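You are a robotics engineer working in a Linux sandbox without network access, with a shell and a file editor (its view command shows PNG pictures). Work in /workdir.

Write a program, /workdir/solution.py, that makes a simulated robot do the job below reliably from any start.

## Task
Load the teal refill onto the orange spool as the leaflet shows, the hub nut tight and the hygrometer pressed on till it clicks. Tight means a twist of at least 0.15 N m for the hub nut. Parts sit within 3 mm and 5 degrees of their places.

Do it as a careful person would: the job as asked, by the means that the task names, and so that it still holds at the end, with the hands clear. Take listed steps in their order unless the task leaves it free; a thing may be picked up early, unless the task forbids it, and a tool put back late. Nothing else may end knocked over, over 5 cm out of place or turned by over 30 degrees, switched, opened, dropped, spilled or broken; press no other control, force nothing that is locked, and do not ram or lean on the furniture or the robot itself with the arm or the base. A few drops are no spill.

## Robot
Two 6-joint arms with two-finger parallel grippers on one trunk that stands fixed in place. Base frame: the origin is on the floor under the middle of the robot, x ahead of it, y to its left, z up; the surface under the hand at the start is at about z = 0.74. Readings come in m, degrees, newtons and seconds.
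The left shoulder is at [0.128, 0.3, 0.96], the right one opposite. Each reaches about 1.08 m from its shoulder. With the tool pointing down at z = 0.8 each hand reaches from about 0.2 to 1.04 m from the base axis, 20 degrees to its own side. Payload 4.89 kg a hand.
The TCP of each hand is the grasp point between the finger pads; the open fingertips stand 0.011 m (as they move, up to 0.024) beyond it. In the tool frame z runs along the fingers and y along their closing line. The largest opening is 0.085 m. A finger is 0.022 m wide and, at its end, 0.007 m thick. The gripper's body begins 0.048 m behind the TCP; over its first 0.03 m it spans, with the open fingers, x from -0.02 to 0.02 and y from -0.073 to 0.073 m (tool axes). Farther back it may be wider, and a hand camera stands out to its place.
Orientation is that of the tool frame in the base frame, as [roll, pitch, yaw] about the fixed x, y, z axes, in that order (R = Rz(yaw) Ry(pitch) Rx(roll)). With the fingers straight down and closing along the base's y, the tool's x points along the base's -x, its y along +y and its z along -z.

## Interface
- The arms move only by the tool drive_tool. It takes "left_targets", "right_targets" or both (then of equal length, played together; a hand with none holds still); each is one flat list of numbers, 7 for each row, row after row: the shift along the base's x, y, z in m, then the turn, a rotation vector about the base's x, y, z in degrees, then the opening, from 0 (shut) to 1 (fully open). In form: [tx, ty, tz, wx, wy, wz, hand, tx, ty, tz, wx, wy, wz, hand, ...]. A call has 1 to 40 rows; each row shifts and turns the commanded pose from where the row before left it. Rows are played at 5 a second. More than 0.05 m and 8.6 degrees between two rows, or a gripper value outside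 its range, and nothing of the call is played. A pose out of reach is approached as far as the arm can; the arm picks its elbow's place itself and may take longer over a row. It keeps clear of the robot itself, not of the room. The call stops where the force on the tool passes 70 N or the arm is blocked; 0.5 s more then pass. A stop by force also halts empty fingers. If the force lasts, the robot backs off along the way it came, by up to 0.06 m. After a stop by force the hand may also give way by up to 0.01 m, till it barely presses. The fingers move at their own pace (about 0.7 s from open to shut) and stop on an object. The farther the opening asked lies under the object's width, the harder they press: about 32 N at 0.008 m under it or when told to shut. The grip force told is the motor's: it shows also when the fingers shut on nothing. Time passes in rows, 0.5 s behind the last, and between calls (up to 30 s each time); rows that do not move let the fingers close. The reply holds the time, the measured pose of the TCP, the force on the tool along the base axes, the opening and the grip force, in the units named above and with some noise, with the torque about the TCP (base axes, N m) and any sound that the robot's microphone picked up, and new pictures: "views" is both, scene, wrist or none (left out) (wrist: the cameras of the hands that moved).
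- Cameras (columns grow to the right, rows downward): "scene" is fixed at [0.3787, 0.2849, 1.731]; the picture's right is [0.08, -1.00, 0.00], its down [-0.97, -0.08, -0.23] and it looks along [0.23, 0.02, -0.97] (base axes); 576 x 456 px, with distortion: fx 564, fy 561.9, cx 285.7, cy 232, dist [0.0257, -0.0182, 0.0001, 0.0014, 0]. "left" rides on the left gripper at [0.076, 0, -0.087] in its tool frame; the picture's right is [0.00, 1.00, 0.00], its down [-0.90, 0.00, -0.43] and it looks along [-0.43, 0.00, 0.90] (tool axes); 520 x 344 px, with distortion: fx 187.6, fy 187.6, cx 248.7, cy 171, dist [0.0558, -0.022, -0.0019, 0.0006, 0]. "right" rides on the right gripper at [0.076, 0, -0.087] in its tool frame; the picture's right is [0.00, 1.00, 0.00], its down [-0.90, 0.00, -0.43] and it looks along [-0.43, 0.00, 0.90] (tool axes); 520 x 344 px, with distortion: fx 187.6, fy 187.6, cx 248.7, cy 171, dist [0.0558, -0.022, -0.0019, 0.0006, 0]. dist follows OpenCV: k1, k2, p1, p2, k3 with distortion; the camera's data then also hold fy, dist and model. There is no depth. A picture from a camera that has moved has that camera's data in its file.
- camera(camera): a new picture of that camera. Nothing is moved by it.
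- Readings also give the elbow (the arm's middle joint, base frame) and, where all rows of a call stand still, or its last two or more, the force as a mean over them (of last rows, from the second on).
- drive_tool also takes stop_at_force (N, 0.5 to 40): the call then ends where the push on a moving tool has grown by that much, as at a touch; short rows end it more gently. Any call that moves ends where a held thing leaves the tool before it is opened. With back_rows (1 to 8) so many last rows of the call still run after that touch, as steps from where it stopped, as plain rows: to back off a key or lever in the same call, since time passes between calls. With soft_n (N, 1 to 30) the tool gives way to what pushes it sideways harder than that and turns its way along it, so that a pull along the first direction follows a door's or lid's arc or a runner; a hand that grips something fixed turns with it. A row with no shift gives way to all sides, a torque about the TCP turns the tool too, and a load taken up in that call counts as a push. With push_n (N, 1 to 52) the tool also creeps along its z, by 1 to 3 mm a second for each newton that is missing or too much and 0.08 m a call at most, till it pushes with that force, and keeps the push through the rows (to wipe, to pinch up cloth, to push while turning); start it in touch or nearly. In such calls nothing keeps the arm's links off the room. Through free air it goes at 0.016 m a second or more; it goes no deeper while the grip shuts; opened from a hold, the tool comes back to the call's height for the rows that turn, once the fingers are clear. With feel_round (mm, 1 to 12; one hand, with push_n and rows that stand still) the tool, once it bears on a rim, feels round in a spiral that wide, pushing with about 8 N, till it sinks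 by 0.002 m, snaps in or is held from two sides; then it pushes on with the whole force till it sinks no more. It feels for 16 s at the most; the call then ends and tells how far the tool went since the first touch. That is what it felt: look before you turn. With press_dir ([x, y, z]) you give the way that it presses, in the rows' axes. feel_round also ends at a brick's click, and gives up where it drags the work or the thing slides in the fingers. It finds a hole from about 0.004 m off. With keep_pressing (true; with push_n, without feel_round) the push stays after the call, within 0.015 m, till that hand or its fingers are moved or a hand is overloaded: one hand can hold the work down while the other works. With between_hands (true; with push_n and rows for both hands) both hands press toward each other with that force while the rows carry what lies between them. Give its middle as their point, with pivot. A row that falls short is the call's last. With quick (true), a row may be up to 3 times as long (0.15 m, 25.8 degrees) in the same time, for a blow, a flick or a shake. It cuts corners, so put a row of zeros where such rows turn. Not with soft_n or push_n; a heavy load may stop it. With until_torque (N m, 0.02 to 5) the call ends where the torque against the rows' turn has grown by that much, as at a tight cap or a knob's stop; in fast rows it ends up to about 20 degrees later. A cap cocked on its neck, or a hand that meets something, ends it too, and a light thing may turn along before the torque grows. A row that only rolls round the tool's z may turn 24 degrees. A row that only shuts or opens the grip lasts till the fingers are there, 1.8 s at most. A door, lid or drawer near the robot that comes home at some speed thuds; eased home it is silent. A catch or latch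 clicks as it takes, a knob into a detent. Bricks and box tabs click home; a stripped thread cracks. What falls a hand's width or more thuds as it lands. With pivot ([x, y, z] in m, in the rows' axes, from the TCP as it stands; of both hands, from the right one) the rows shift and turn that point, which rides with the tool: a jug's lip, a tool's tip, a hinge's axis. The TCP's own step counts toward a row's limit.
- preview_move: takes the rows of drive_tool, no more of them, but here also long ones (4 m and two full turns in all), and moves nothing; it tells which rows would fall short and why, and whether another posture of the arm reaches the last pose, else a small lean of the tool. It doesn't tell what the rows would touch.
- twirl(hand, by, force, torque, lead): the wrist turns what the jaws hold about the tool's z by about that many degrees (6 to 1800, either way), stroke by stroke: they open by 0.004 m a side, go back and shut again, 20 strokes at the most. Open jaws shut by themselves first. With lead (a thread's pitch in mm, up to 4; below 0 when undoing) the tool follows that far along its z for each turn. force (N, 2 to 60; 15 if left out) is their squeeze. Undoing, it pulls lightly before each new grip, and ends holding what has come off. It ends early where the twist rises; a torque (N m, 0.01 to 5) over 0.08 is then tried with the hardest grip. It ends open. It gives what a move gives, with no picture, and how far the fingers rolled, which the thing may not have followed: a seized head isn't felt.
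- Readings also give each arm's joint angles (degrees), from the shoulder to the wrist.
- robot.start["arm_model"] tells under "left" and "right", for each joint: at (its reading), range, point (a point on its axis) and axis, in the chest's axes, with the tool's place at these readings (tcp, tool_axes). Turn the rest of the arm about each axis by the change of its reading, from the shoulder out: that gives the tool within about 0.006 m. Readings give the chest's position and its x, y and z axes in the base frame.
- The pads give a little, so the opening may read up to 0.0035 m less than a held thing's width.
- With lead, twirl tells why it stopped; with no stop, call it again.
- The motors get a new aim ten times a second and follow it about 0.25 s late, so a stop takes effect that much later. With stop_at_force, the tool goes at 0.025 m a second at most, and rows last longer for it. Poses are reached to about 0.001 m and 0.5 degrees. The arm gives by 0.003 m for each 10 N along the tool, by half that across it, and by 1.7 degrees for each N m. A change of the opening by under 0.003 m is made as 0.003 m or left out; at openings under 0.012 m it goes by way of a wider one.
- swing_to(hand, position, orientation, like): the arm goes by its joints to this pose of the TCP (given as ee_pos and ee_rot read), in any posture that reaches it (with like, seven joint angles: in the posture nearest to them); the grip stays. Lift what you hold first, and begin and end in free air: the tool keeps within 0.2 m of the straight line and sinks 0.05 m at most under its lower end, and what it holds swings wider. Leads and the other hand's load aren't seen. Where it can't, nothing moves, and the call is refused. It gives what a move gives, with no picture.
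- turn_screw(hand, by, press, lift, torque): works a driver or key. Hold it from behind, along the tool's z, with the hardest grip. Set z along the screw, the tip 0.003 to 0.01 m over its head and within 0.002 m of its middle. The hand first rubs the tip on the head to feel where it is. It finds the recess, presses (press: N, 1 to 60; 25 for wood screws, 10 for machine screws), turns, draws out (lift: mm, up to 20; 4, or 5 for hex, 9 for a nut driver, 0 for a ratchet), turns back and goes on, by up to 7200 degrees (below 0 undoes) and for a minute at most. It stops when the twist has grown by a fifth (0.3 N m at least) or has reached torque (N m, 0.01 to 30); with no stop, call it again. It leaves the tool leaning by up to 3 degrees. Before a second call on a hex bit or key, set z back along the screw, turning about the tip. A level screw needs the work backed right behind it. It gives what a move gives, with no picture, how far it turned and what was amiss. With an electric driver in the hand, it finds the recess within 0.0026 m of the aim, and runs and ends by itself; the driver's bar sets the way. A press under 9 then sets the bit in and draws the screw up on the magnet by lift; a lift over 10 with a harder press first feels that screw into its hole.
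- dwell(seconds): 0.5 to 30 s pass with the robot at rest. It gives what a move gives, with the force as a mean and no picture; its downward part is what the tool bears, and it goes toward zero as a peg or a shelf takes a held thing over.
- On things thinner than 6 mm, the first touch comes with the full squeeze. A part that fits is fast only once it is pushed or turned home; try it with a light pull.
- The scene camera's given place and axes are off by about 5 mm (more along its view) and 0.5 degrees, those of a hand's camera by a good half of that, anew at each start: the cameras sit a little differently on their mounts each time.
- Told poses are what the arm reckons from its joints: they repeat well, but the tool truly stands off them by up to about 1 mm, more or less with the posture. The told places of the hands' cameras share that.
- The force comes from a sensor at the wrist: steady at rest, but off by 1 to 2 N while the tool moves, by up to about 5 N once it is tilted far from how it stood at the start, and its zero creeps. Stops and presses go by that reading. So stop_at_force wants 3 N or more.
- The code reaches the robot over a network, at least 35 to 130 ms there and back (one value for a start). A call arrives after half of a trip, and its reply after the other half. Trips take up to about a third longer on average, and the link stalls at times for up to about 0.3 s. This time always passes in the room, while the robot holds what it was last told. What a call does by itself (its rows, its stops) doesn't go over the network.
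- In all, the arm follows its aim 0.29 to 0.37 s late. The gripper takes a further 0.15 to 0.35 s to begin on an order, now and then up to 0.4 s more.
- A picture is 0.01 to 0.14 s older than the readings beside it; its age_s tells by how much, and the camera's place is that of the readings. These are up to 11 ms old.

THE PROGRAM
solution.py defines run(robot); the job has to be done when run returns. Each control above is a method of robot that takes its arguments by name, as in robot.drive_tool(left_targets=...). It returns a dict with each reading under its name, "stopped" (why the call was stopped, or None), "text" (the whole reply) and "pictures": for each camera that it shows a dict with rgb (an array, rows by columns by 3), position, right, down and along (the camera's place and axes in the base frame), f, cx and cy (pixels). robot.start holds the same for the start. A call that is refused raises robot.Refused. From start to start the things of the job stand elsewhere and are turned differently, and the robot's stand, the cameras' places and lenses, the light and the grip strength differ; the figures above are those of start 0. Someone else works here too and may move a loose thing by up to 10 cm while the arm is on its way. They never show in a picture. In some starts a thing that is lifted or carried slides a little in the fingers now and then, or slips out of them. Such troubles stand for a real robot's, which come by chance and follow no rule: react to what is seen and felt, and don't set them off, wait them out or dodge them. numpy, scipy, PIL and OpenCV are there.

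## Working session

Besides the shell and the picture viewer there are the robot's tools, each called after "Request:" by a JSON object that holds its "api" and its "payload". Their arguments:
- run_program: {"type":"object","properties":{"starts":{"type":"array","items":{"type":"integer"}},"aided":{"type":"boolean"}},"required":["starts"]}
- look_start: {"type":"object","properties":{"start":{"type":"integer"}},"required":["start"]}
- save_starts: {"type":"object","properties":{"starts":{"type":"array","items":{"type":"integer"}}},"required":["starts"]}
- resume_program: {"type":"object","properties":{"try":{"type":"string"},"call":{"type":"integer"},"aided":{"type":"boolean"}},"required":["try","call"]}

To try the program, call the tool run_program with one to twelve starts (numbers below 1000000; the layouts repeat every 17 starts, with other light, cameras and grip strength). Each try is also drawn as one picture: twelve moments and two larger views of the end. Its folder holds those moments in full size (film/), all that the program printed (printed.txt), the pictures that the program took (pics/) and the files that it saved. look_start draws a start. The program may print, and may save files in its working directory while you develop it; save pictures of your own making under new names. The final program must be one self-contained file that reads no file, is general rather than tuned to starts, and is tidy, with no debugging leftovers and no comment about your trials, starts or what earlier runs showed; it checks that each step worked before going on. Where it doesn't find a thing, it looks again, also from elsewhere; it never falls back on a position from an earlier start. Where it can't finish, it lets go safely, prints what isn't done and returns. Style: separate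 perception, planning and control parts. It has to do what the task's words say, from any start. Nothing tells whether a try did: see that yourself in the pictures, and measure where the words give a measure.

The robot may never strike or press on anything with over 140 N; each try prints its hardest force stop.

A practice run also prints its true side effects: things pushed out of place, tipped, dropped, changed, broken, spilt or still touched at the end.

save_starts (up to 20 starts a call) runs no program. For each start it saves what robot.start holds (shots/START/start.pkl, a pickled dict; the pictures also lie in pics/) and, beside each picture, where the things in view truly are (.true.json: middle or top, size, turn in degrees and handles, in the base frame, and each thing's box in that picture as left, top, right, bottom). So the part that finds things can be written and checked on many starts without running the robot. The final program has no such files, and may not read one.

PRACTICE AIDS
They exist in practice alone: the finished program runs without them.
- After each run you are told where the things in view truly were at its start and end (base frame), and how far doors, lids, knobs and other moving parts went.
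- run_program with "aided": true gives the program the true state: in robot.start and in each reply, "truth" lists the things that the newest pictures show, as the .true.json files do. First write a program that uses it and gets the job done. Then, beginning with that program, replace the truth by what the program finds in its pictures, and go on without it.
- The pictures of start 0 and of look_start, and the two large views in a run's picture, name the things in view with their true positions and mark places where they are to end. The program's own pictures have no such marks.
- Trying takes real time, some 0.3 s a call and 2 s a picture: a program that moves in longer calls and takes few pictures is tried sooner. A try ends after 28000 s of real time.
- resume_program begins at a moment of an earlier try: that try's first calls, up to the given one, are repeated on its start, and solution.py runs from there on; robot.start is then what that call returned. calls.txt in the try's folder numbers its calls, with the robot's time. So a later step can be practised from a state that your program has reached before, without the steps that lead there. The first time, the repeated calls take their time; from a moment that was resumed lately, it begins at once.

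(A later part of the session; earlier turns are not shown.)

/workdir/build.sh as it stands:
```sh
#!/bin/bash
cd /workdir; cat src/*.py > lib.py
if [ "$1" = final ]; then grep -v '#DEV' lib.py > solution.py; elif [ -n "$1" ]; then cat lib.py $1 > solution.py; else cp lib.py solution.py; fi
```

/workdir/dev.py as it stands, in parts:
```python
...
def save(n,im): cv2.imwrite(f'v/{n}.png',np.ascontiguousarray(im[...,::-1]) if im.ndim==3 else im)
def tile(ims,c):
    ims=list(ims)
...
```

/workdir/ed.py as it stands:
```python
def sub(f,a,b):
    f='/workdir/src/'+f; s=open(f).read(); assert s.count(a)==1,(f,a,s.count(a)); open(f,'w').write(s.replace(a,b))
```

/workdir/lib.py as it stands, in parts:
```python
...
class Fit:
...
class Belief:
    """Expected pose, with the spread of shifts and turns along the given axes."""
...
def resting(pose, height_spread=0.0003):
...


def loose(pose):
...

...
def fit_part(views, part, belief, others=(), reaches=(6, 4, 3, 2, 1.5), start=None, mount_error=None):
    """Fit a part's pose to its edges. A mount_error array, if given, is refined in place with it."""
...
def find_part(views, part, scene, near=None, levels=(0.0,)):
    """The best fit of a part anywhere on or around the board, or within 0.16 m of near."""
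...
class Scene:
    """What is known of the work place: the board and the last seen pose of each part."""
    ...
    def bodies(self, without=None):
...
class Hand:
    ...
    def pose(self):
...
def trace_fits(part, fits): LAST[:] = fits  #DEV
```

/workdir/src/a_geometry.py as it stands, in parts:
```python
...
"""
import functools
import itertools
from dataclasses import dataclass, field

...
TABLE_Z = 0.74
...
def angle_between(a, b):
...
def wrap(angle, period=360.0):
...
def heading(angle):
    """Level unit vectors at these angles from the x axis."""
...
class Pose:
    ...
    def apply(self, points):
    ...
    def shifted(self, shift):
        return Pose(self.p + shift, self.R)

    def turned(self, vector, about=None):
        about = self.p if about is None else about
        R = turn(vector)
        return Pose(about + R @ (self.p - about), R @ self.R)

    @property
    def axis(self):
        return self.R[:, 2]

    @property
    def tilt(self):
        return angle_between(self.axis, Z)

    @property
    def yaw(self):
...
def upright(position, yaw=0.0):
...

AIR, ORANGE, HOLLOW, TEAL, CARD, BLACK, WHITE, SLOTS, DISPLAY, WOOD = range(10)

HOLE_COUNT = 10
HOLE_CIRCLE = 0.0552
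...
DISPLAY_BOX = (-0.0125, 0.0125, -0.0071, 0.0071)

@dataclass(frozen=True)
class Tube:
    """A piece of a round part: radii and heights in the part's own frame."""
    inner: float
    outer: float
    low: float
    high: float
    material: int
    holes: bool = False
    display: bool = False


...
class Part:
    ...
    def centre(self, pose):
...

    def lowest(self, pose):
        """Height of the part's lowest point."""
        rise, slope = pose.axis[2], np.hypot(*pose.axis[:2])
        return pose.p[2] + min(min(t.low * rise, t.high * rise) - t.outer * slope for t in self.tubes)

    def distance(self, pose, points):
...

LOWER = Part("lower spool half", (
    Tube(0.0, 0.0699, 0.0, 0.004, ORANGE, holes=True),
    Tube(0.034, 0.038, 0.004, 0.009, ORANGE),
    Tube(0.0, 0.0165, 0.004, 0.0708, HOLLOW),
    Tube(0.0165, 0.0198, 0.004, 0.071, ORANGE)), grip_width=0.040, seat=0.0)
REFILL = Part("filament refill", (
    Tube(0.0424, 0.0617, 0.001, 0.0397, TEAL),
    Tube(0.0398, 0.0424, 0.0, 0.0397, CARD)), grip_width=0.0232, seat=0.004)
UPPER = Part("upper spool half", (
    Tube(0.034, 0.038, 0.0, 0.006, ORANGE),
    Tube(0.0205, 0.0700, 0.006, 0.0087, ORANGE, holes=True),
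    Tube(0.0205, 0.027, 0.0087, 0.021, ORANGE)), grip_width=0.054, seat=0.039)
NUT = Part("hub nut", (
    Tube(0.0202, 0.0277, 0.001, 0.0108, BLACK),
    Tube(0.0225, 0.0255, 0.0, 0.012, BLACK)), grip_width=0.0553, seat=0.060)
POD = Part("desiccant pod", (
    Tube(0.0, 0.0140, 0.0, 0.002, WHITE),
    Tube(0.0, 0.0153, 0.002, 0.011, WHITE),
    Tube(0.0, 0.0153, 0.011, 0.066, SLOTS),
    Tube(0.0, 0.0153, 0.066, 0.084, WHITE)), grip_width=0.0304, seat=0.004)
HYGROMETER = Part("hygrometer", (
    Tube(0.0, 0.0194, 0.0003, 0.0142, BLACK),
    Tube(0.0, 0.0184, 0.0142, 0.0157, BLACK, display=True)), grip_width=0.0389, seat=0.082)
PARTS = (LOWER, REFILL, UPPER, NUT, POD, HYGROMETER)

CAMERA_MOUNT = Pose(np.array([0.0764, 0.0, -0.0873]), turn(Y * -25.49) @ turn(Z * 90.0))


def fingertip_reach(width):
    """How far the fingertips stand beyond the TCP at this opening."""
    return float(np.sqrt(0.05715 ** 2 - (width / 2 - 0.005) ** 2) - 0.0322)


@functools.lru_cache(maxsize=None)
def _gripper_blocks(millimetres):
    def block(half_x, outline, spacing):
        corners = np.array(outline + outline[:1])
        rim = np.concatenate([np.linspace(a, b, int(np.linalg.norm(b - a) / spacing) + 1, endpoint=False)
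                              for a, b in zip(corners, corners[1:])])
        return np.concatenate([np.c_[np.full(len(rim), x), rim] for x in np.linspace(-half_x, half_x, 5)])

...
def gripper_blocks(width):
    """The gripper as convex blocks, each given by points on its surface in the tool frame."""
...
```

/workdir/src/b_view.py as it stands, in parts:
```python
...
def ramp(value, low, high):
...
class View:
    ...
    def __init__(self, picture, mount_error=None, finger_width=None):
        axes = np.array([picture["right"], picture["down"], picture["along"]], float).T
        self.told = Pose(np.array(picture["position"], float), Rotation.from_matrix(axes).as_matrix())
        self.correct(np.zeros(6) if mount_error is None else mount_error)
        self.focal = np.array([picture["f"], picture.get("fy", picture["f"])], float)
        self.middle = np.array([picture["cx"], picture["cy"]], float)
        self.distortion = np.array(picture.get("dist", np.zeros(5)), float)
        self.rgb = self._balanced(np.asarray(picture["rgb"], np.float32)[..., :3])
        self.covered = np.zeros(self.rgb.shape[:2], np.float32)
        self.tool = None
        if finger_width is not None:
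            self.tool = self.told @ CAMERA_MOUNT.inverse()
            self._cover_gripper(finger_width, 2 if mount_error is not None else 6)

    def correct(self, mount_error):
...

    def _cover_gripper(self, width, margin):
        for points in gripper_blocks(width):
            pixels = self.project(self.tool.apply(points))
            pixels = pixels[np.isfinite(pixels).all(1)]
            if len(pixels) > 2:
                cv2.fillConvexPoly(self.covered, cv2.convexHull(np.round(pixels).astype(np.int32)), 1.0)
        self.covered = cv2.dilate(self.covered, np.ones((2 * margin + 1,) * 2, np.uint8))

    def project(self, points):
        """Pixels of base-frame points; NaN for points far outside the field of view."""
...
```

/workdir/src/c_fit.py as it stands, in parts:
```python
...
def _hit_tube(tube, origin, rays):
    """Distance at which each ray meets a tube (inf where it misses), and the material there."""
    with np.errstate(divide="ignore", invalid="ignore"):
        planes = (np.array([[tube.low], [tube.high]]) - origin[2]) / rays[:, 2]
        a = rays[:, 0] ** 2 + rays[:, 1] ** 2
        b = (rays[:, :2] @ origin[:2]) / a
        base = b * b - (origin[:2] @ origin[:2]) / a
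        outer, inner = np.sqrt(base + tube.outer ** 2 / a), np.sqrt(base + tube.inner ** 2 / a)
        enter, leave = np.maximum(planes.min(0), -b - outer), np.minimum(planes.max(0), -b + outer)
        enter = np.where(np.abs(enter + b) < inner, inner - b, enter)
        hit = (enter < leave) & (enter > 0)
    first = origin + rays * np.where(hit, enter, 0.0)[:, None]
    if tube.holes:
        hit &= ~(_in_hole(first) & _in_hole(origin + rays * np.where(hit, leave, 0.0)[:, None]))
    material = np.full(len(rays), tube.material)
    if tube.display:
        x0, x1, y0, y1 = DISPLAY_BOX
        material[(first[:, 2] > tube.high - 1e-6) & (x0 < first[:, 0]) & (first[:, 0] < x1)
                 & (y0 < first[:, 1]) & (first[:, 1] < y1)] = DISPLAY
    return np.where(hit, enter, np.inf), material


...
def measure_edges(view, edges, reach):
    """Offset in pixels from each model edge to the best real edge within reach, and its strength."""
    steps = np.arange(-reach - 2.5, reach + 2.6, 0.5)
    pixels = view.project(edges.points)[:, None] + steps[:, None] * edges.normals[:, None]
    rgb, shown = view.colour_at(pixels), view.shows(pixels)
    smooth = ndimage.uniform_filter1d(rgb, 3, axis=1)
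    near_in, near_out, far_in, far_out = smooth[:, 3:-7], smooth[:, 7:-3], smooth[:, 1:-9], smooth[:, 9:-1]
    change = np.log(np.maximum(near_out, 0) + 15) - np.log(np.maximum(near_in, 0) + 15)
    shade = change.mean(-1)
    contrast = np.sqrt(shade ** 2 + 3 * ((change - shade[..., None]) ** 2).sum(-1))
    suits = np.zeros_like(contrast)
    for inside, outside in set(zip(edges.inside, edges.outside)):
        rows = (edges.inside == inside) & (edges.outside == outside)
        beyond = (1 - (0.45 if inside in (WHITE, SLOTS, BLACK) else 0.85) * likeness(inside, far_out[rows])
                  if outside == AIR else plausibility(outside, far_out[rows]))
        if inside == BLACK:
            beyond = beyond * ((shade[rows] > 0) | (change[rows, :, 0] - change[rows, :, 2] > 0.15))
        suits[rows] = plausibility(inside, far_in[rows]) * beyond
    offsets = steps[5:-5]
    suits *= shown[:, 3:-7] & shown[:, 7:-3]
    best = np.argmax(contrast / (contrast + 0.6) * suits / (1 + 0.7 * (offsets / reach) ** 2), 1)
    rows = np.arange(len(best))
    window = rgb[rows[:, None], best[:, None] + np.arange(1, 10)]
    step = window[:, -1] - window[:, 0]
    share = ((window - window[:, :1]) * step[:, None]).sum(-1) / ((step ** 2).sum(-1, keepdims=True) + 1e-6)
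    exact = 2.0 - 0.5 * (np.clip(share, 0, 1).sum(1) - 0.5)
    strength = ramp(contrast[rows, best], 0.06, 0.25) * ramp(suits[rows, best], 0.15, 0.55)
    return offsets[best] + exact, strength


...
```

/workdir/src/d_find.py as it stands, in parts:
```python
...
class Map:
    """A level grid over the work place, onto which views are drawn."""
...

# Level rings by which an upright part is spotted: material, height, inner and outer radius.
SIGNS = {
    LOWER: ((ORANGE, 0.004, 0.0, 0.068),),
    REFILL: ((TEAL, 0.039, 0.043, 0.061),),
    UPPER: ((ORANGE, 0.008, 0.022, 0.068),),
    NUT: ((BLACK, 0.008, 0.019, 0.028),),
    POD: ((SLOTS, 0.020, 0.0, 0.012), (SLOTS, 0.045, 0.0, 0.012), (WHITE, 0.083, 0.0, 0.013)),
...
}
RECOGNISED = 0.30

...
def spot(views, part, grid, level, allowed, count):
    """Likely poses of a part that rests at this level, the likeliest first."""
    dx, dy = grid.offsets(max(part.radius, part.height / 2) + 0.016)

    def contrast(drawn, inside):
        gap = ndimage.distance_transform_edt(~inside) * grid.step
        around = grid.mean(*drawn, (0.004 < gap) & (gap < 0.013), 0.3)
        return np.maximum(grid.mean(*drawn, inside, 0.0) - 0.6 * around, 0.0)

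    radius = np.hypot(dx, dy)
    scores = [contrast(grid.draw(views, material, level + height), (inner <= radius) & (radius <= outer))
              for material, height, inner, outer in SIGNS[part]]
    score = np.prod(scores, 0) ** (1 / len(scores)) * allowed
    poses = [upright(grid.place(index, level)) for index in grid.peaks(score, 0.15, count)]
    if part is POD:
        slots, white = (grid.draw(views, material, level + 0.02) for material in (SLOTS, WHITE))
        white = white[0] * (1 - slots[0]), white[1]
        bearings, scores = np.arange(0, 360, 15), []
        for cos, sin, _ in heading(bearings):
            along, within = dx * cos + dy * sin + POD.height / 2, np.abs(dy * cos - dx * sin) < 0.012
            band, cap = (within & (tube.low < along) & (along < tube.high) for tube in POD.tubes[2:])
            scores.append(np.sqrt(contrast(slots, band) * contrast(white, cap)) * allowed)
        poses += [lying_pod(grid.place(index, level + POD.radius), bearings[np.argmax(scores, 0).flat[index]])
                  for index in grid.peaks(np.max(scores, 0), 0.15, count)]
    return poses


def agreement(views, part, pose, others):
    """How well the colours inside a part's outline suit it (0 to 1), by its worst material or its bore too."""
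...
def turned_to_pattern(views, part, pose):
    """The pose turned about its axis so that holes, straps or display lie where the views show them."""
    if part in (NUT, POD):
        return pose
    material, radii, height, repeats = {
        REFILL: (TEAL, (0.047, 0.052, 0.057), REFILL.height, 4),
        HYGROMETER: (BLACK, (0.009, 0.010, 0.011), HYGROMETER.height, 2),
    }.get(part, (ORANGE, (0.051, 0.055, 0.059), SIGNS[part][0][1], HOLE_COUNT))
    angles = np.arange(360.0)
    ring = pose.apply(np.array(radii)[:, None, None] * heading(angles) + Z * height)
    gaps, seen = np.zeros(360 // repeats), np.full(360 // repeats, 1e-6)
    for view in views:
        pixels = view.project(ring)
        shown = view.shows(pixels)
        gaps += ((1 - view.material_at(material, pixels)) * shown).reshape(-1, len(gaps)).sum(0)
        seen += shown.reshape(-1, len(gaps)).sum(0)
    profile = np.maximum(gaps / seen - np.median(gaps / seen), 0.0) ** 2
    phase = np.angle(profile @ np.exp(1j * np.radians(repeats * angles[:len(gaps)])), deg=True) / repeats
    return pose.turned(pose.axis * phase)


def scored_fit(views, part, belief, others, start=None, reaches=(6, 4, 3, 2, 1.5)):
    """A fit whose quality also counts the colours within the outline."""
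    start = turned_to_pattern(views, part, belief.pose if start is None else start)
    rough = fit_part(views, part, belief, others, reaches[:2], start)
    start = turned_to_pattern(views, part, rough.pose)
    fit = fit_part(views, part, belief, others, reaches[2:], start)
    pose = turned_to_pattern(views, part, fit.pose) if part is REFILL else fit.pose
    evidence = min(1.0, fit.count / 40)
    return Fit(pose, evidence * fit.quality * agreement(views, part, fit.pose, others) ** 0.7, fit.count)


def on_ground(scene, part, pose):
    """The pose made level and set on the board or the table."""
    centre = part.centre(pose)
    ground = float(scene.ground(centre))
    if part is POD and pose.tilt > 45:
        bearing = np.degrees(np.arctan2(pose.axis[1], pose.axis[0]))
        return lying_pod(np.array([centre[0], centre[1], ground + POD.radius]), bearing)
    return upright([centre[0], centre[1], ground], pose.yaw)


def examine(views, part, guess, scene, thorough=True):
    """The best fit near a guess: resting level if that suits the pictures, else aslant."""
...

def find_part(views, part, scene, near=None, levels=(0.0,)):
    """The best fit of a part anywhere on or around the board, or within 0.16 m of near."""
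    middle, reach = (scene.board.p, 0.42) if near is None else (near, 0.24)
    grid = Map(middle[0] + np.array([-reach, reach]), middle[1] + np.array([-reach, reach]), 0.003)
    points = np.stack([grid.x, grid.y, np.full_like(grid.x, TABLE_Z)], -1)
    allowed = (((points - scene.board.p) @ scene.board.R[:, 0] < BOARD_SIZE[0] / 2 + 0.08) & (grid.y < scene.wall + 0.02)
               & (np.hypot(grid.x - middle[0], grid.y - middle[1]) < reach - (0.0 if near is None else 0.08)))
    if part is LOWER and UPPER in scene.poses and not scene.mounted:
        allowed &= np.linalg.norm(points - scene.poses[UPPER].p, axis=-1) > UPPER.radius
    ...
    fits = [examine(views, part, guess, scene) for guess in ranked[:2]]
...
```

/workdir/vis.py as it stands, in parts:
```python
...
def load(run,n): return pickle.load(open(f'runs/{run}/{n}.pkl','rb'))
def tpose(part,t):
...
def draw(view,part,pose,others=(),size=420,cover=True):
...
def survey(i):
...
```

View /workdir/v/a.png

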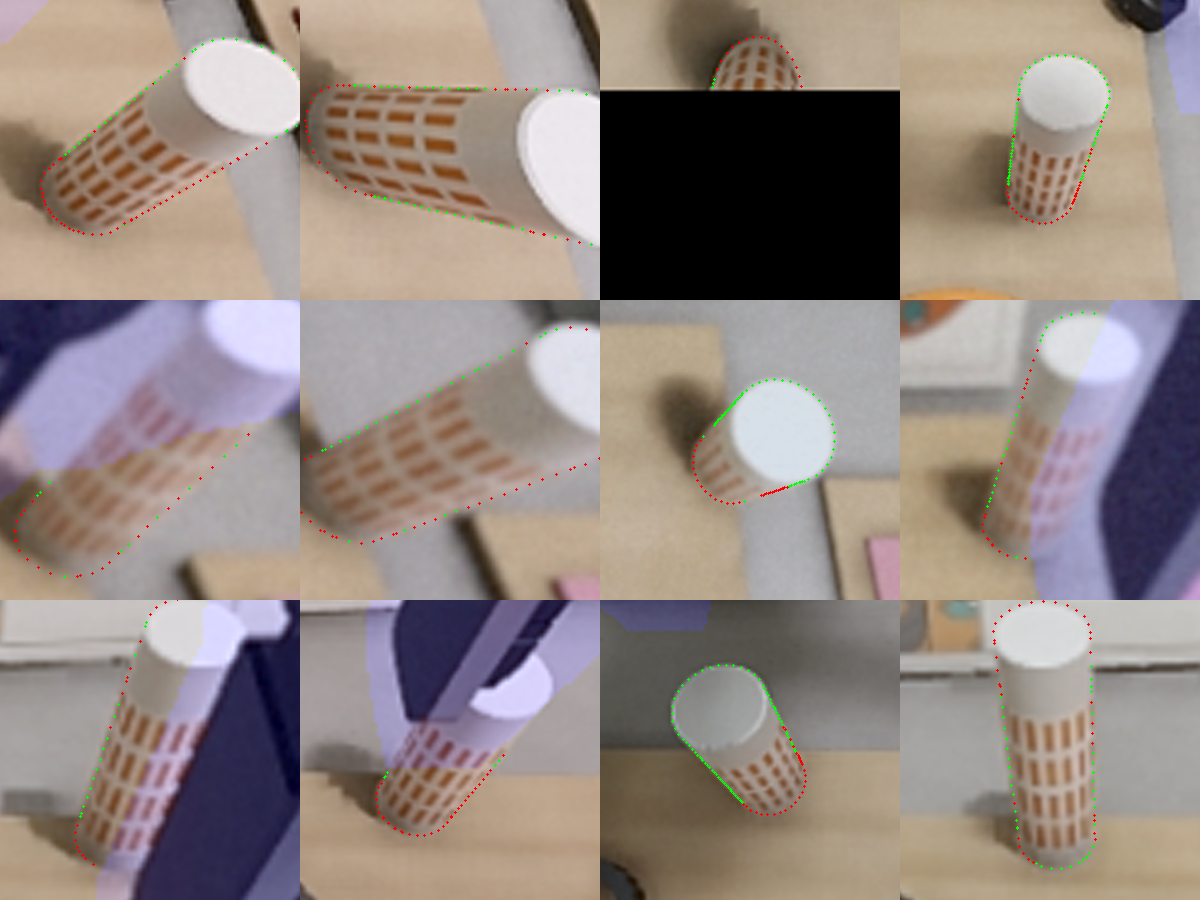

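```bash
cd /workdir; python - <<'E'
from ed import *
sub('a_geometry.py','AIR, ORANGE, HOLLOW, TEAL, CARD, BLACK, WHITE, SLOTS, DISPLAY, WOOD = range(10)','AIR, ORANGE, HOLLOW, TEAL, CARD, BLACK, WHITE, LID, SLOTS, DISPLAY, WOOD = range(11)')
sub('a_geometry.py','''    holes: bool = False
    display: bool = False
''','''    holes: bool = False
    top: int = AIR
''')
sub('a_geometry.py','Tube(0.0, 0.0153, 0.066, 0.084, WHITE))','Tube(0.0, 0.0153, 0.066, 0.084, WHITE, top=LID))')
sub('a_geometry.py','BLACK, display=True)','BLACK, top=DISPLAY)')
sub('c_fit.py','''    if tube.display:
        x0, x1, y0, y1 = DISPLAY_BOX
        material[(first[:, 2] > tube.high - 1e-6) & (x0 < first[:, 0]) & (first[:, 0] < x1)
                 & (y0 < first[:, 1]) & (first[:, 1] < y1)] = DISPLAY
''','''    if tube.top != AIR:
        x0, x1, y0, y1 = DISPLAY_BOX if tube.top == DISPLAY else (-1, 1, -1, 1)
        material[(first[:, 2] > tube.high - 1e-6) & (x0 < first[:, 0]) & (first[:, 0] < x1)
                 & (y0 < first[:, 1]) & (first[:, 1] < y1)] = tube.top
''')
sub('c_fit.py','''        if tube.display:
''','''        if tube.top == DISPLAY:
''')
sub('c_fit.py','inside in (WHITE, SLOTS, BLACK)','inside in (WHITE, LID, SLOTS, BLACK)')
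E
cat > t15.py <<'E'
from vis import *
import time,sys,lib
M=pickle.load(open('v/mounts.pkl','rb'))
for i in map(int,sys.argv[1:]):
    w,s,T=survey(i)
    for v in w: v.correct(M[i])
    b=T['spool board']; sc=Scene(upright([*b['centre'][:2],0.749],wrap(b['yaw']+90,180)))
    for p in (LOWER,UPPER,REFILL,NUT,HYGROMETER): sc.poses[p]=tpose(p,T[p.name])
    p=POD; f=find_part(w,p,sc); e=(p.centre(f.pose)-T[p.name]['centre'])*1000
    print(i,np.round(e,1),[(round(g.quality,2),round(g.pose.tilt),int(1000*np.linalg.norm(p.centre(g.pose)-T[p.name]['centre']))) for g in lib.LAST],flush=True)
E
./build.sh; export OMP_NUM_THREADS=1 OPENBLAS_NUM_THREADS=1; (python t15.py 17 18 19 20 21 22 23 24 25 > v/o1 &  python t15.py 26 27 28 29 30 31 32 33 > v/o2; wait); cat v/o1 v/o2
```

```text
17 [ 0.8 -0.1  0.3] [(0.53, 90, 0), (0.12, 0, 192)]
18 [-0.1 -0.1 -0.1] [(0.38, 0, 0), (0.31, 32, 143)]
19 [ 0.2 -0.1 -0.1] [(0.35, 0, 0), (0.2, 90, 312)]
20 [-0.4 -0.2 -0.1] [(0.44, 0, 0), (0.34, 96, 291)]
21 [-0.4 -0.4 -0.2] [(0.47, 0, 0), (0.25, 90, 226)]
22 [-0.4 -0.1  0.1] [(0.44, 0, 0), (0.31, 20, 332)]
23 [-0.8  0.   0.2] [(0.57, 0, 0), (0.25, 90, 196)]
24 [-0.7 -0.4 -0.1] [(0.45, 0, 0), (0.18, 90, 134)]
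25 [ 0.8 -1.5 -1.6] [(0.6, 90, 2), (0.15, 0, 424)]
26 [-0.3  0.2  0. ] [(0.49, 0, 0), (0.25, 90, 281)]
27 [ 0.3 -0.2 -0. ] [(0.59, 0, 0), (0.18, 90, 320)]
28 [-0.3  0.2 -0.1] [(0.57, 0, 0), (0.23, 90, 145)]
29 [-0.1  0.1 -0.1] [(0.53, 0, 0), (0.21, 90, 264)]
30 [-0.8 -0.4 -0.1] [(0.48, 0, 0), (0.3, 67, 284)]
31 [-0.8  0.4 -0.2] [(0.44, 0, 0), (0.33, 77, 243)]
32 [-0.3  0.2 -0. ] [(0.35, 0, 0), (0.21, 84, 245)]
33 [ 0.1  0.1 -0.1] [(0.43, 0, 0), (0.3, 69, 312)]
```

```bash
cd /workdir; sed -i 's/(round(g.quality,2),/(round(g.quality,2),round(agreement(w,p,g.pose,sc.bodies(p)),2),g.count,/' t15.py; export OMP_NUM_THREADS=1 OPENBLAS_NUM_THREADS=1; (python t15.py 17 18 19 20 22 > v/o1 &  python t15.py 30 31 32 33 25 > v/o2; wait); cat v/o1 v/o2
```

```text
17 [ 0.8 -0.1  0.3] [(0.53, 0.94, 212, 90, 0), (0.12, 0.64, 209, 0, 192)]
18 [-0.1 -0.1 -0.1] [(0.38, 0.82, 278, 0, 0), (0.31, 0.61, 117, 32, 143)]
19 [ 0.2 -0.1 -0.1] [(0.35, 0.59, 331, 0, 0), (0.2, 0.34, 192, 90, 312)]
20 [-0.4 -0.2 -0.1] [(0.44, 0.74, 277, 0, 0), (0.34, 0.67, 216, 96, 291)]
22 [-0.4 -0.1  0.1] [(0.44, 0.77, 262, 0, 0), (0.31, 0.74, 72, 20, 332)]
30 [-0.8 -0.4 -0.1] [(0.48, 0.77, 265, 0, 0), (0.3, 0.75, 229, 67, 284)]
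31 [-0.8  0.4 -0.2] [(0.44, 0.85, 279, 0, 0), (0.33, 0.73, 218, 77, 243)]
32 [-0.3  0.2 -0. ] [(0.35, 0.7, 261, 0, 0), (0.21, 0.56, 275, 84, 245)]
33 [ 0.1  0.1 -0.1] [(0.43, 0.76, 267, 0, 0), (0.3, 0.73, 226, 69, 312)]
25 [ 0.8 -1.5 -1.6] [(0.6, 0.93, 192, 90, 2), (0.15, 0.58, 115, 0, 424)]
```

```bash
cd /workdir; cat > t16.py <<'E'
from vis import *
import time,sys,lib
M=pickle.load(open('v/mounts.pkl','rb')); ims=[]
for i in (18,20,22,31):
    w,s,T=survey(i)
    for v in w: v.correct(M[i])
    b=T['spool board']; sc=Scene(upright([*b['centre'][:2],0.749],wrap(b['yaw']+90,180)))
    for p in (LOWER,UPPER,REFILL,NUT,HYGROMETER): sc.poses[p]=tpose(p,T[p.name])
    p=POD; f=find_part(w,p,sc); g=min(lib.LAST,key=lambda g:g.quality); print(POD.centre(g.pose)-sc.board.p)
    for v in w: 
        v.covered=v._slots*3
        ims.append(draw(v,POD,g.pose,size=250) if np.isfinite(v.project(POD.centre(g.pose))).all() else np.zeros((250,250,3),np.uint8))
save('a',tile(ims,4))
E
python t16.py
```

```text
[ 0.26634758 -0.04327585  0.03163439]
[0.2064672  0.08171224 0.02525629]
[0.23034742 0.17226917 0.03821233]
[0.23059791 0.03565127 0.01467212]
```

View /workdir/v/a.png

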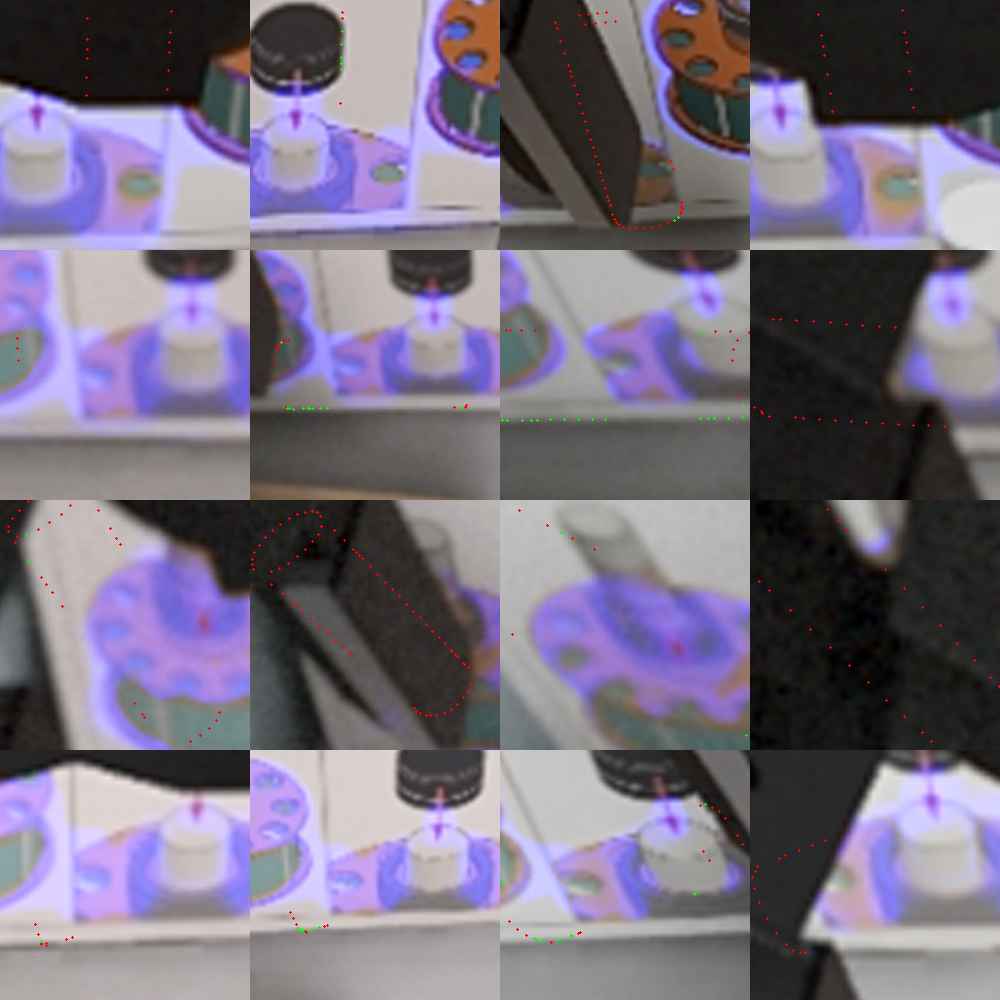

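```bash
cd /workdir
python - <<'E'
from ed import *
s=open('src/a_geometry.py').read()
a=s.index('@dataclass(frozen=True)\nclass Part:'); b=s.index('    @property\n    def radius')
s=s[:a]+'''@dataclass(frozen=True, eq=False)
class Part:
    """A round part; its frame lies in the middle of its foot, z along its axis."""
    name: str
    tubes: tuple
    signs: tuple              # level rings by which it is spotted: material, height, inner and outer radius
    pattern: tuple = ()       # gaps that show its turn: material, radius, height, number around the axis
    seat: float = 0.0         # height of its foot on the finished spool
    grip_width: float = 0.0
    grip_heights: tuple = ()  # how low the fingertips go on it, the best first
    grip_radius: float = 0.0  # middle of the wall, where it is too wide to be spanned
    members: tuple = ()

'''+s[b:]
a=s.index('LOWER = Part('); b=s.index('CAMERA_MOUNT =')
s=s[:a]+'''LOWER = Part(
    "lower spool half",
    (Tube(0.0, 0.0699, 0.0, 0.004, ORANGE, holes=True), Tube(0.034, 0.038, 0.004, 0.009, ORANGE),
     Tube(0.0, 0.0165, 0.004, 0.0708, HOLLOW), Tube(0.0165, 0.0198, 0.004, 0.071, ORANGE)),
    signs=((ORANGE, 0.004, 0.0, 0.068),), pattern=(ORANGE, HOLE_CIRCLE, 0.004, HOLE_COUNT),
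    grip_width=0.040, grip_heights=(0.040,))
REFILL = Part(
    "filament refill",
    (Tube(0.0424, 0.0617, 0.001, 0.0397, TEAL), Tube(0.0398, 0.0424, 0.0, 0.0397, CARD)),
    signs=((TEAL, 0.039, 0.043, 0.061),), pattern=(TEAL, 0.052, 0.0397, 4),
    seat=0.004, grip_width=0.0232, grip_heights=(0.0227, 0.0267, 0.0297), grip_radius=0.0505)
UPPER = Part(
    "upper spool half",
    (Tube(0.034, 0.038, 0.0, 0.006, ORANGE), Tube(0.0205, 0.0700, 0.006, 0.0087, ORANGE, holes=True),
     Tube(0.0205, 0.027, 0.0087, 0.021, ORANGE)),
    signs=((ORANGE, 0.008, 0.022, 0.068),), pattern=(ORANGE, HOLE_CIRCLE, 0.008, HOLE_COUNT),
    seat=0.039, grip_width=0.054, grip_heights=(0.0102,))
NUT = Part(
    "hub nut",
    (Tube(0.0202, 0.0277, 0.001, 0.0108, BLACK), Tube(0.0225, 0.0255, 0.0, 0.012, BLACK)),
    signs=((BLACK, 0.008, 0.019, 0.028),),
    seat=0.060, grip_width=0.0553, grip_heights=(0.002, 0.005))
POD = Part(
    "desiccant pod",
    (Tube(0.0, 0.0140, 0.0, 0.002, WHITE), Tube(0.0, 0.0153, 0.002, 0.011, WHITE),
     Tube(0.0, 0.0153, 0.011, 0.066, SLOTS), Tube(0.0, 0.0153, 0.066, 0.084, WHITE, top=LID)),
    signs=((SLOTS, 0.020, 0.0, 0.012), (SLOTS, 0.045, 0.0, 0.012), (WHITE, 0.083, 0.0, 0.013)),
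    seat=0.004, grip_width=0.0304, grip_heights=(0.063, 0.069))
HYGROMETER = Part(
    "hygrometer",
    (Tube(0.0, 0.0194, 0.0003, 0.0142, BLACK), Tube(0.0, 0.0184, 0.0142, 0.0157, BLACK, top=DISPLAY)),
    signs=((BLACK, 0.014, 0.011, 0.019), (DISPLAY, 0.015, 0.0, 0.008)), pattern=(BLACK, 0.010, 0.0157, 2),
    seat=0.082, grip_width=0.0389, grip_heights=(0.0025, 0.006))
PARTS = (LOWER, REFILL, UPPER, NUT, POD, HYGROMETER)
THREAD_LENGTH = 0.009


@functools.lru_cache(maxsize=None)
def assembly(members):
    """The spool with these parts on their seats, as one part. Its turn is that of the upper half."""
    if len(members) == 1:
        return members[0]
    tubes = tuple(replace(t, low=t.low + part.seat, high=t.high + part.seat, holes=t.holes and part is UPPER)
                  for part in members for t in part.tubes)
    top = UPPER if UPPER in members else REFILL
    material, height, _, outer = top.signs[0]
    pattern = (ORANGE, HOLE_CIRCLE, top.seat + height, HOLE_COUNT) if top is UPPER else ()
    return Part("spool", tubes, ((material, top.seat + height, 0.043, outer),), pattern, members=members)


'''+s[b:]
s=s.replace('from dataclasses import dataclass, field','from dataclasses import dataclass, field, replace').replace('import functools\n','import copy\nimport functools\n')
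s=s.replace('''    def lowest(self, pose):''','''    def rims(self, pose):
        """Points on the outer edges of all tubes."""
        circle = heading(np.arange(0, 360, 15))
        return pose.apply(np.concatenate([t.outer * circle + Z * z for t in self.tubes for z in (t.low, t.high)]))

    def lowest(self, pose):''')
s=s.replace('''        rise, slope = pose.axis[2], np.hypot(*pose.axis[:2])
        return pose.p[2] + min(min(t.low * rise, t.high * rise) - t.outer * slope for t in self.tubes)
''','''        return float(self.rims(pose)[:, 2].min())
''')
open('src/a_geometry.py','w').write(s)

sub('b_view.py','''            self._cover_gripper(finger_width, 2 if mount_error is not None else 6)
''','''            self._cover([self.tool.apply(points) for points in gripper_blocks(finger_width)],
                        2 if mount_error is not None else 6)
''')
sub('b_view.py','''    def _cover_gripper(self, width, margin):
        for points in gripper_blocks(width):
            pixels = self.project(self.tool.apply(points))
            pixels = pixels[np.isfinite(pixels).all(1)]
            if len(pixels) > 2:
                cv2.fillConvexPoly(self.covered, cv2.convexHull(np.round(pixels).astype(np.int32)), 1.0)
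        self.covered = cv2.dilate(self.covered, np.ones((2 * margin + 1,) * 2, np.uint8))
''','''    def _cover(self, blocks, margin):
        mask = np.zeros_like(self.covered)
        for points in blocks:
            pixels = self.project(points)
            pixels = pixels[np.isfinite(pixels).all(1)]
            if len(pixels) > 2:
                cv2.fillConvexPoly(mask, cv2.convexHull(np.round(pixels).astype(np.int32)), 1.0)
        self.covered = np.maximum(self.covered, cv2.dilate(mask, np.ones((2 * margin + 1,) * 2, np.uint8)))

    def behind(self, part, pose):
        """This view without the region that a held part hides."""
        view = copy.copy(self)
        view._cover([part.rims(pose)], 3)
        return view
''')

s=open('src/d_find.py').read()
a=s.index('# Level rings by which'); b=s.index('RECOGNISED = 0.30')
s=s[:a]+s[b:]
s=s.replace('in SIGNS[part]]','in part.signs]')
a=s.index('    if part in (NUT, POD):\n        return pose'); b=s.index('    gaps, seen = np.zeros(360')
s=s[:a]+'''    if not part.pattern:
        return pose
    material, radius, height, repeats = part.pattern
    angles = np.arange(360.0)
    ring = pose.apply(radius * np.array([0.92, 1.0, 1.08])[:, None, None] * heading(angles) + Z * height)
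'''+s[b:]
a=s.index('def find_part(')
s=s[:a]+'''def find_part(views, part, scene, near=None):
    """The best fit of a part on or around the board, or within 0.16 m of near; None if there is none."""
    middle, reach = (scene.board.p, 0.42) if near is None else (near, 0.24)
    grid = Map(middle[0] + np.array([-reach, reach]), middle[1] + np.array([-reach, reach]), 0.003)
    points = np.stack([grid.x, grid.y, np.full_like(grid.x, TABLE_Z)], -1)
    allowed = ((scene.behind_board(points) < 0.06) & (grid.y < scene.wall + 0.02)
               & (np.hypot(grid.x - middle[0], grid.y - middle[1]) < reach - (0.0 if near is None else 0.08)))
    if part is LOWER and UPPER in scene.poses:
        allowed &= np.linalg.norm(points - scene.poses[UPPER].p, axis=-1) > UPPER.radius
    guesses = spot(views, part, grid, scene.board.p[2], allowed, 3)
    ranked = sorted(guesses, key=lambda guess: -examine(views, part, guess, scene, thorough=False).quality)[:2]
    if UPPER in scene.mounted and not part.members:
        on_spool = np.linalg.norm(points - scene.poses[LOWER].p, axis=-1) < UPPER.radius
        ranked += spot(views, part, grid, scene.poses[UPPER].p[2] + 0.015, on_spool, 1)
    fits = [examine(views, part, guess, scene) for guess in ranked]
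    for fit in fits:
        fit.quality *= 1 - 0.6 * ramp(scene.behind_board(part.centre(fit.pose)), 0.02, 0.05)
    trace_fits(part, fits)  #DEV
    return max(fits, key=lambda fit: fit.quality, default=None)


def recognised(fit):
    return fit is not None and fit.quality > RECOGNISED


def still_there(view, part, pose, others):
    """Whether a view agrees with a pose, or shows too little of the part to deny it."""
    fit = fit_part([view], part, Belief(pose, (0.001,) * 3, (0.5, 0.5, 1.0)), others, (2, 1.5))
    return fit.count < 30 or fit.quality * agreement([view], part, fit.pose, others) ** 0.7 > 0.5 * RECOGNISED


def calibrate(views, pose, scene):
    """The camera's mounting error and the lower half's fit, from views of it all around."""
    error, others = np.zeros(6), scene.bodies(LOWER)
    for view in views:
        view.correct(error)
    fit = fit_part(views, LOWER, loose(pose), others, (9, 7, 5, 4, 3, 2, 1.5), mount_error=error)
    if fit.pose.tilt < 2.0:
        fit = fit_part(views, LOWER, resting(on_ground(scene, LOWER, fit.pose)), others, (3, 2, 1.5, 1.5),
                       start=fit.pose, mount_error=error)
    return error, fit


def fit_held(view, part, grip, others):
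    """The fit of a held part: as expected if that suits the picture, else slid and swung in the fingers."""
    pose, axes = view.tool @ grip, view.tool.R
    firm = scored_fit([view], part, Belief(pose, (0.002, 0.0007, 0.001), (0.4, 0.5, 4.0), axes), others, keep_turn=True)
    starts = [firm.pose]
    if firm.quality < 0.55:
        pads = view.tool.apply(Z * (fingertip_reach(part.grip_width) - 0.005))
        swung = [np.zeros(3), *(angle * axes[:, axis] for angle in (-15, 15) for axis in (0, 1))]
        starts += [pose.turned(vector, pads).shifted(-Z * slide) for vector in swung for slide in (0.0, 0.007)]
    swing_spread = (12.0 if part.grip_radius else 2.0, 15.0, 15.0)
    slid = max((scored_fit([view], part, Belief(start, (0.008,) * 3, swing_spread, axes), others, keep_turn=True)
                for start in starts), key=lambda fit: fit.quality)
    trace_fits(part, [firm, slid])  #DEV
    differs = (angle_between(slid.pose.axis, firm.pose.axis) > 1.5
               or np.linalg.norm(part.centre(slid.pose) - part.centre(firm.pose)) > 0.0015)
    return slid if differs and slid.quality > firm.quality + 0.04 else firm


def fit_seated(views, part, scene):
    """The fit of a part that is thought to be on or just over its seat."""
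    belief = Belief(scene.poses[part], (0.003, 0.003, 0.004), (3.0, 3.0, 500.0))
    return scored_fit(views, part, belief, scene.bodies(part))


def follow_spool(views, scene):
    """Bring the spool and what is mounted on it to where the views show it. Returns whether they do."""
    whole, pose = scene.spool
    fit = scored_fit(views, whole, resting(pose), scene.bodies(whole))
    if not recognised(fit) or not still_there(views[-1], whole, fit.pose, scene.bodies(whole)):
        views = views[-1:]
        fit = find_part(views, whole, scene, near=pose.p)
    trace_fits(whole, [fit])  #DEV
    if not recognised(fit):
        return False
    scene.move_spool(fit.pose)
    for part in scene.mounted:
        belief = Belief(scene.poses[part], (0.0015, 0.0015, 0.0001), (0.05, 0.05, 2.0))
        scene.poses[part] = fit_part(views, part, belief, scene.bodies(part), (2.5, 1.5)).pose
    return True


'''
a=s.index('def scored_fit('); b=s.index('def on_ground(')
s=s[:a]+'''def scored_fit(views, part, belief, others, keep_turn=False):
    """A fit whose quality also counts the colours within the outline."""
    def turned(pose):
        return pose if keep_turn else turned_to_pattern(views, part, pose)

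    rough = fit_part(views, part, belief, others, (6, 4), turned(belief.pose))
    fit = fit_part(views, part, belief, others, (3, 2, 1.5), turned(rough.pose))
    evidence = min(1.0, fit.count / 40)
    quality = evidence * fit.quality * agreement(views, part, fit.pose, others) ** 0.7
    return Fit(turned(fit.pose) if part is REFILL else fit.pose, quality, fit.count)


'''+s[b:]
open('src/d_find.py','w').write(s)
E
sed -n '/^def turned_to_pattern/,/^def scored_fit/p' src/d_find.py
```

```text
def turned_to_pattern(views, part, pose):
    """The pose turned about its axis so that holes, straps or display lie where the views show them."""
    if not part.pattern:
        return pose
    material, radius, height, repeats = part.pattern
    angles = np.arange(360.0)
    ring = pose.apply(radius * np.array([0.92, 1.0, 1.08])[:, None, None] * heading(angles) + Z * height)
    gaps, seen = np.zeros(360 // repeats), np.full(360 // repeats, 1e-6)
    for view in views:
        pixels = view.project(ring)
        shown = view.shows(pixels)
        gaps += ((1 - view.material_at(material, pixels)) * shown).reshape(-1, len(gaps)).sum(0)
        seen += shown.reshape(-1, len(gaps)).sum(0)
    profile = np.maximum(gaps / seen - np.median(gaps / seen), 0.0) ** 2
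    phase = np.angle(profile @ np.exp(1j * np.radians(repeats * angles[:len(gaps)])), deg=True) / repeats
    return pose.turned(pose.axis * phase)


def scored_fit(views, part, belief, others, keep_turn=False):
```

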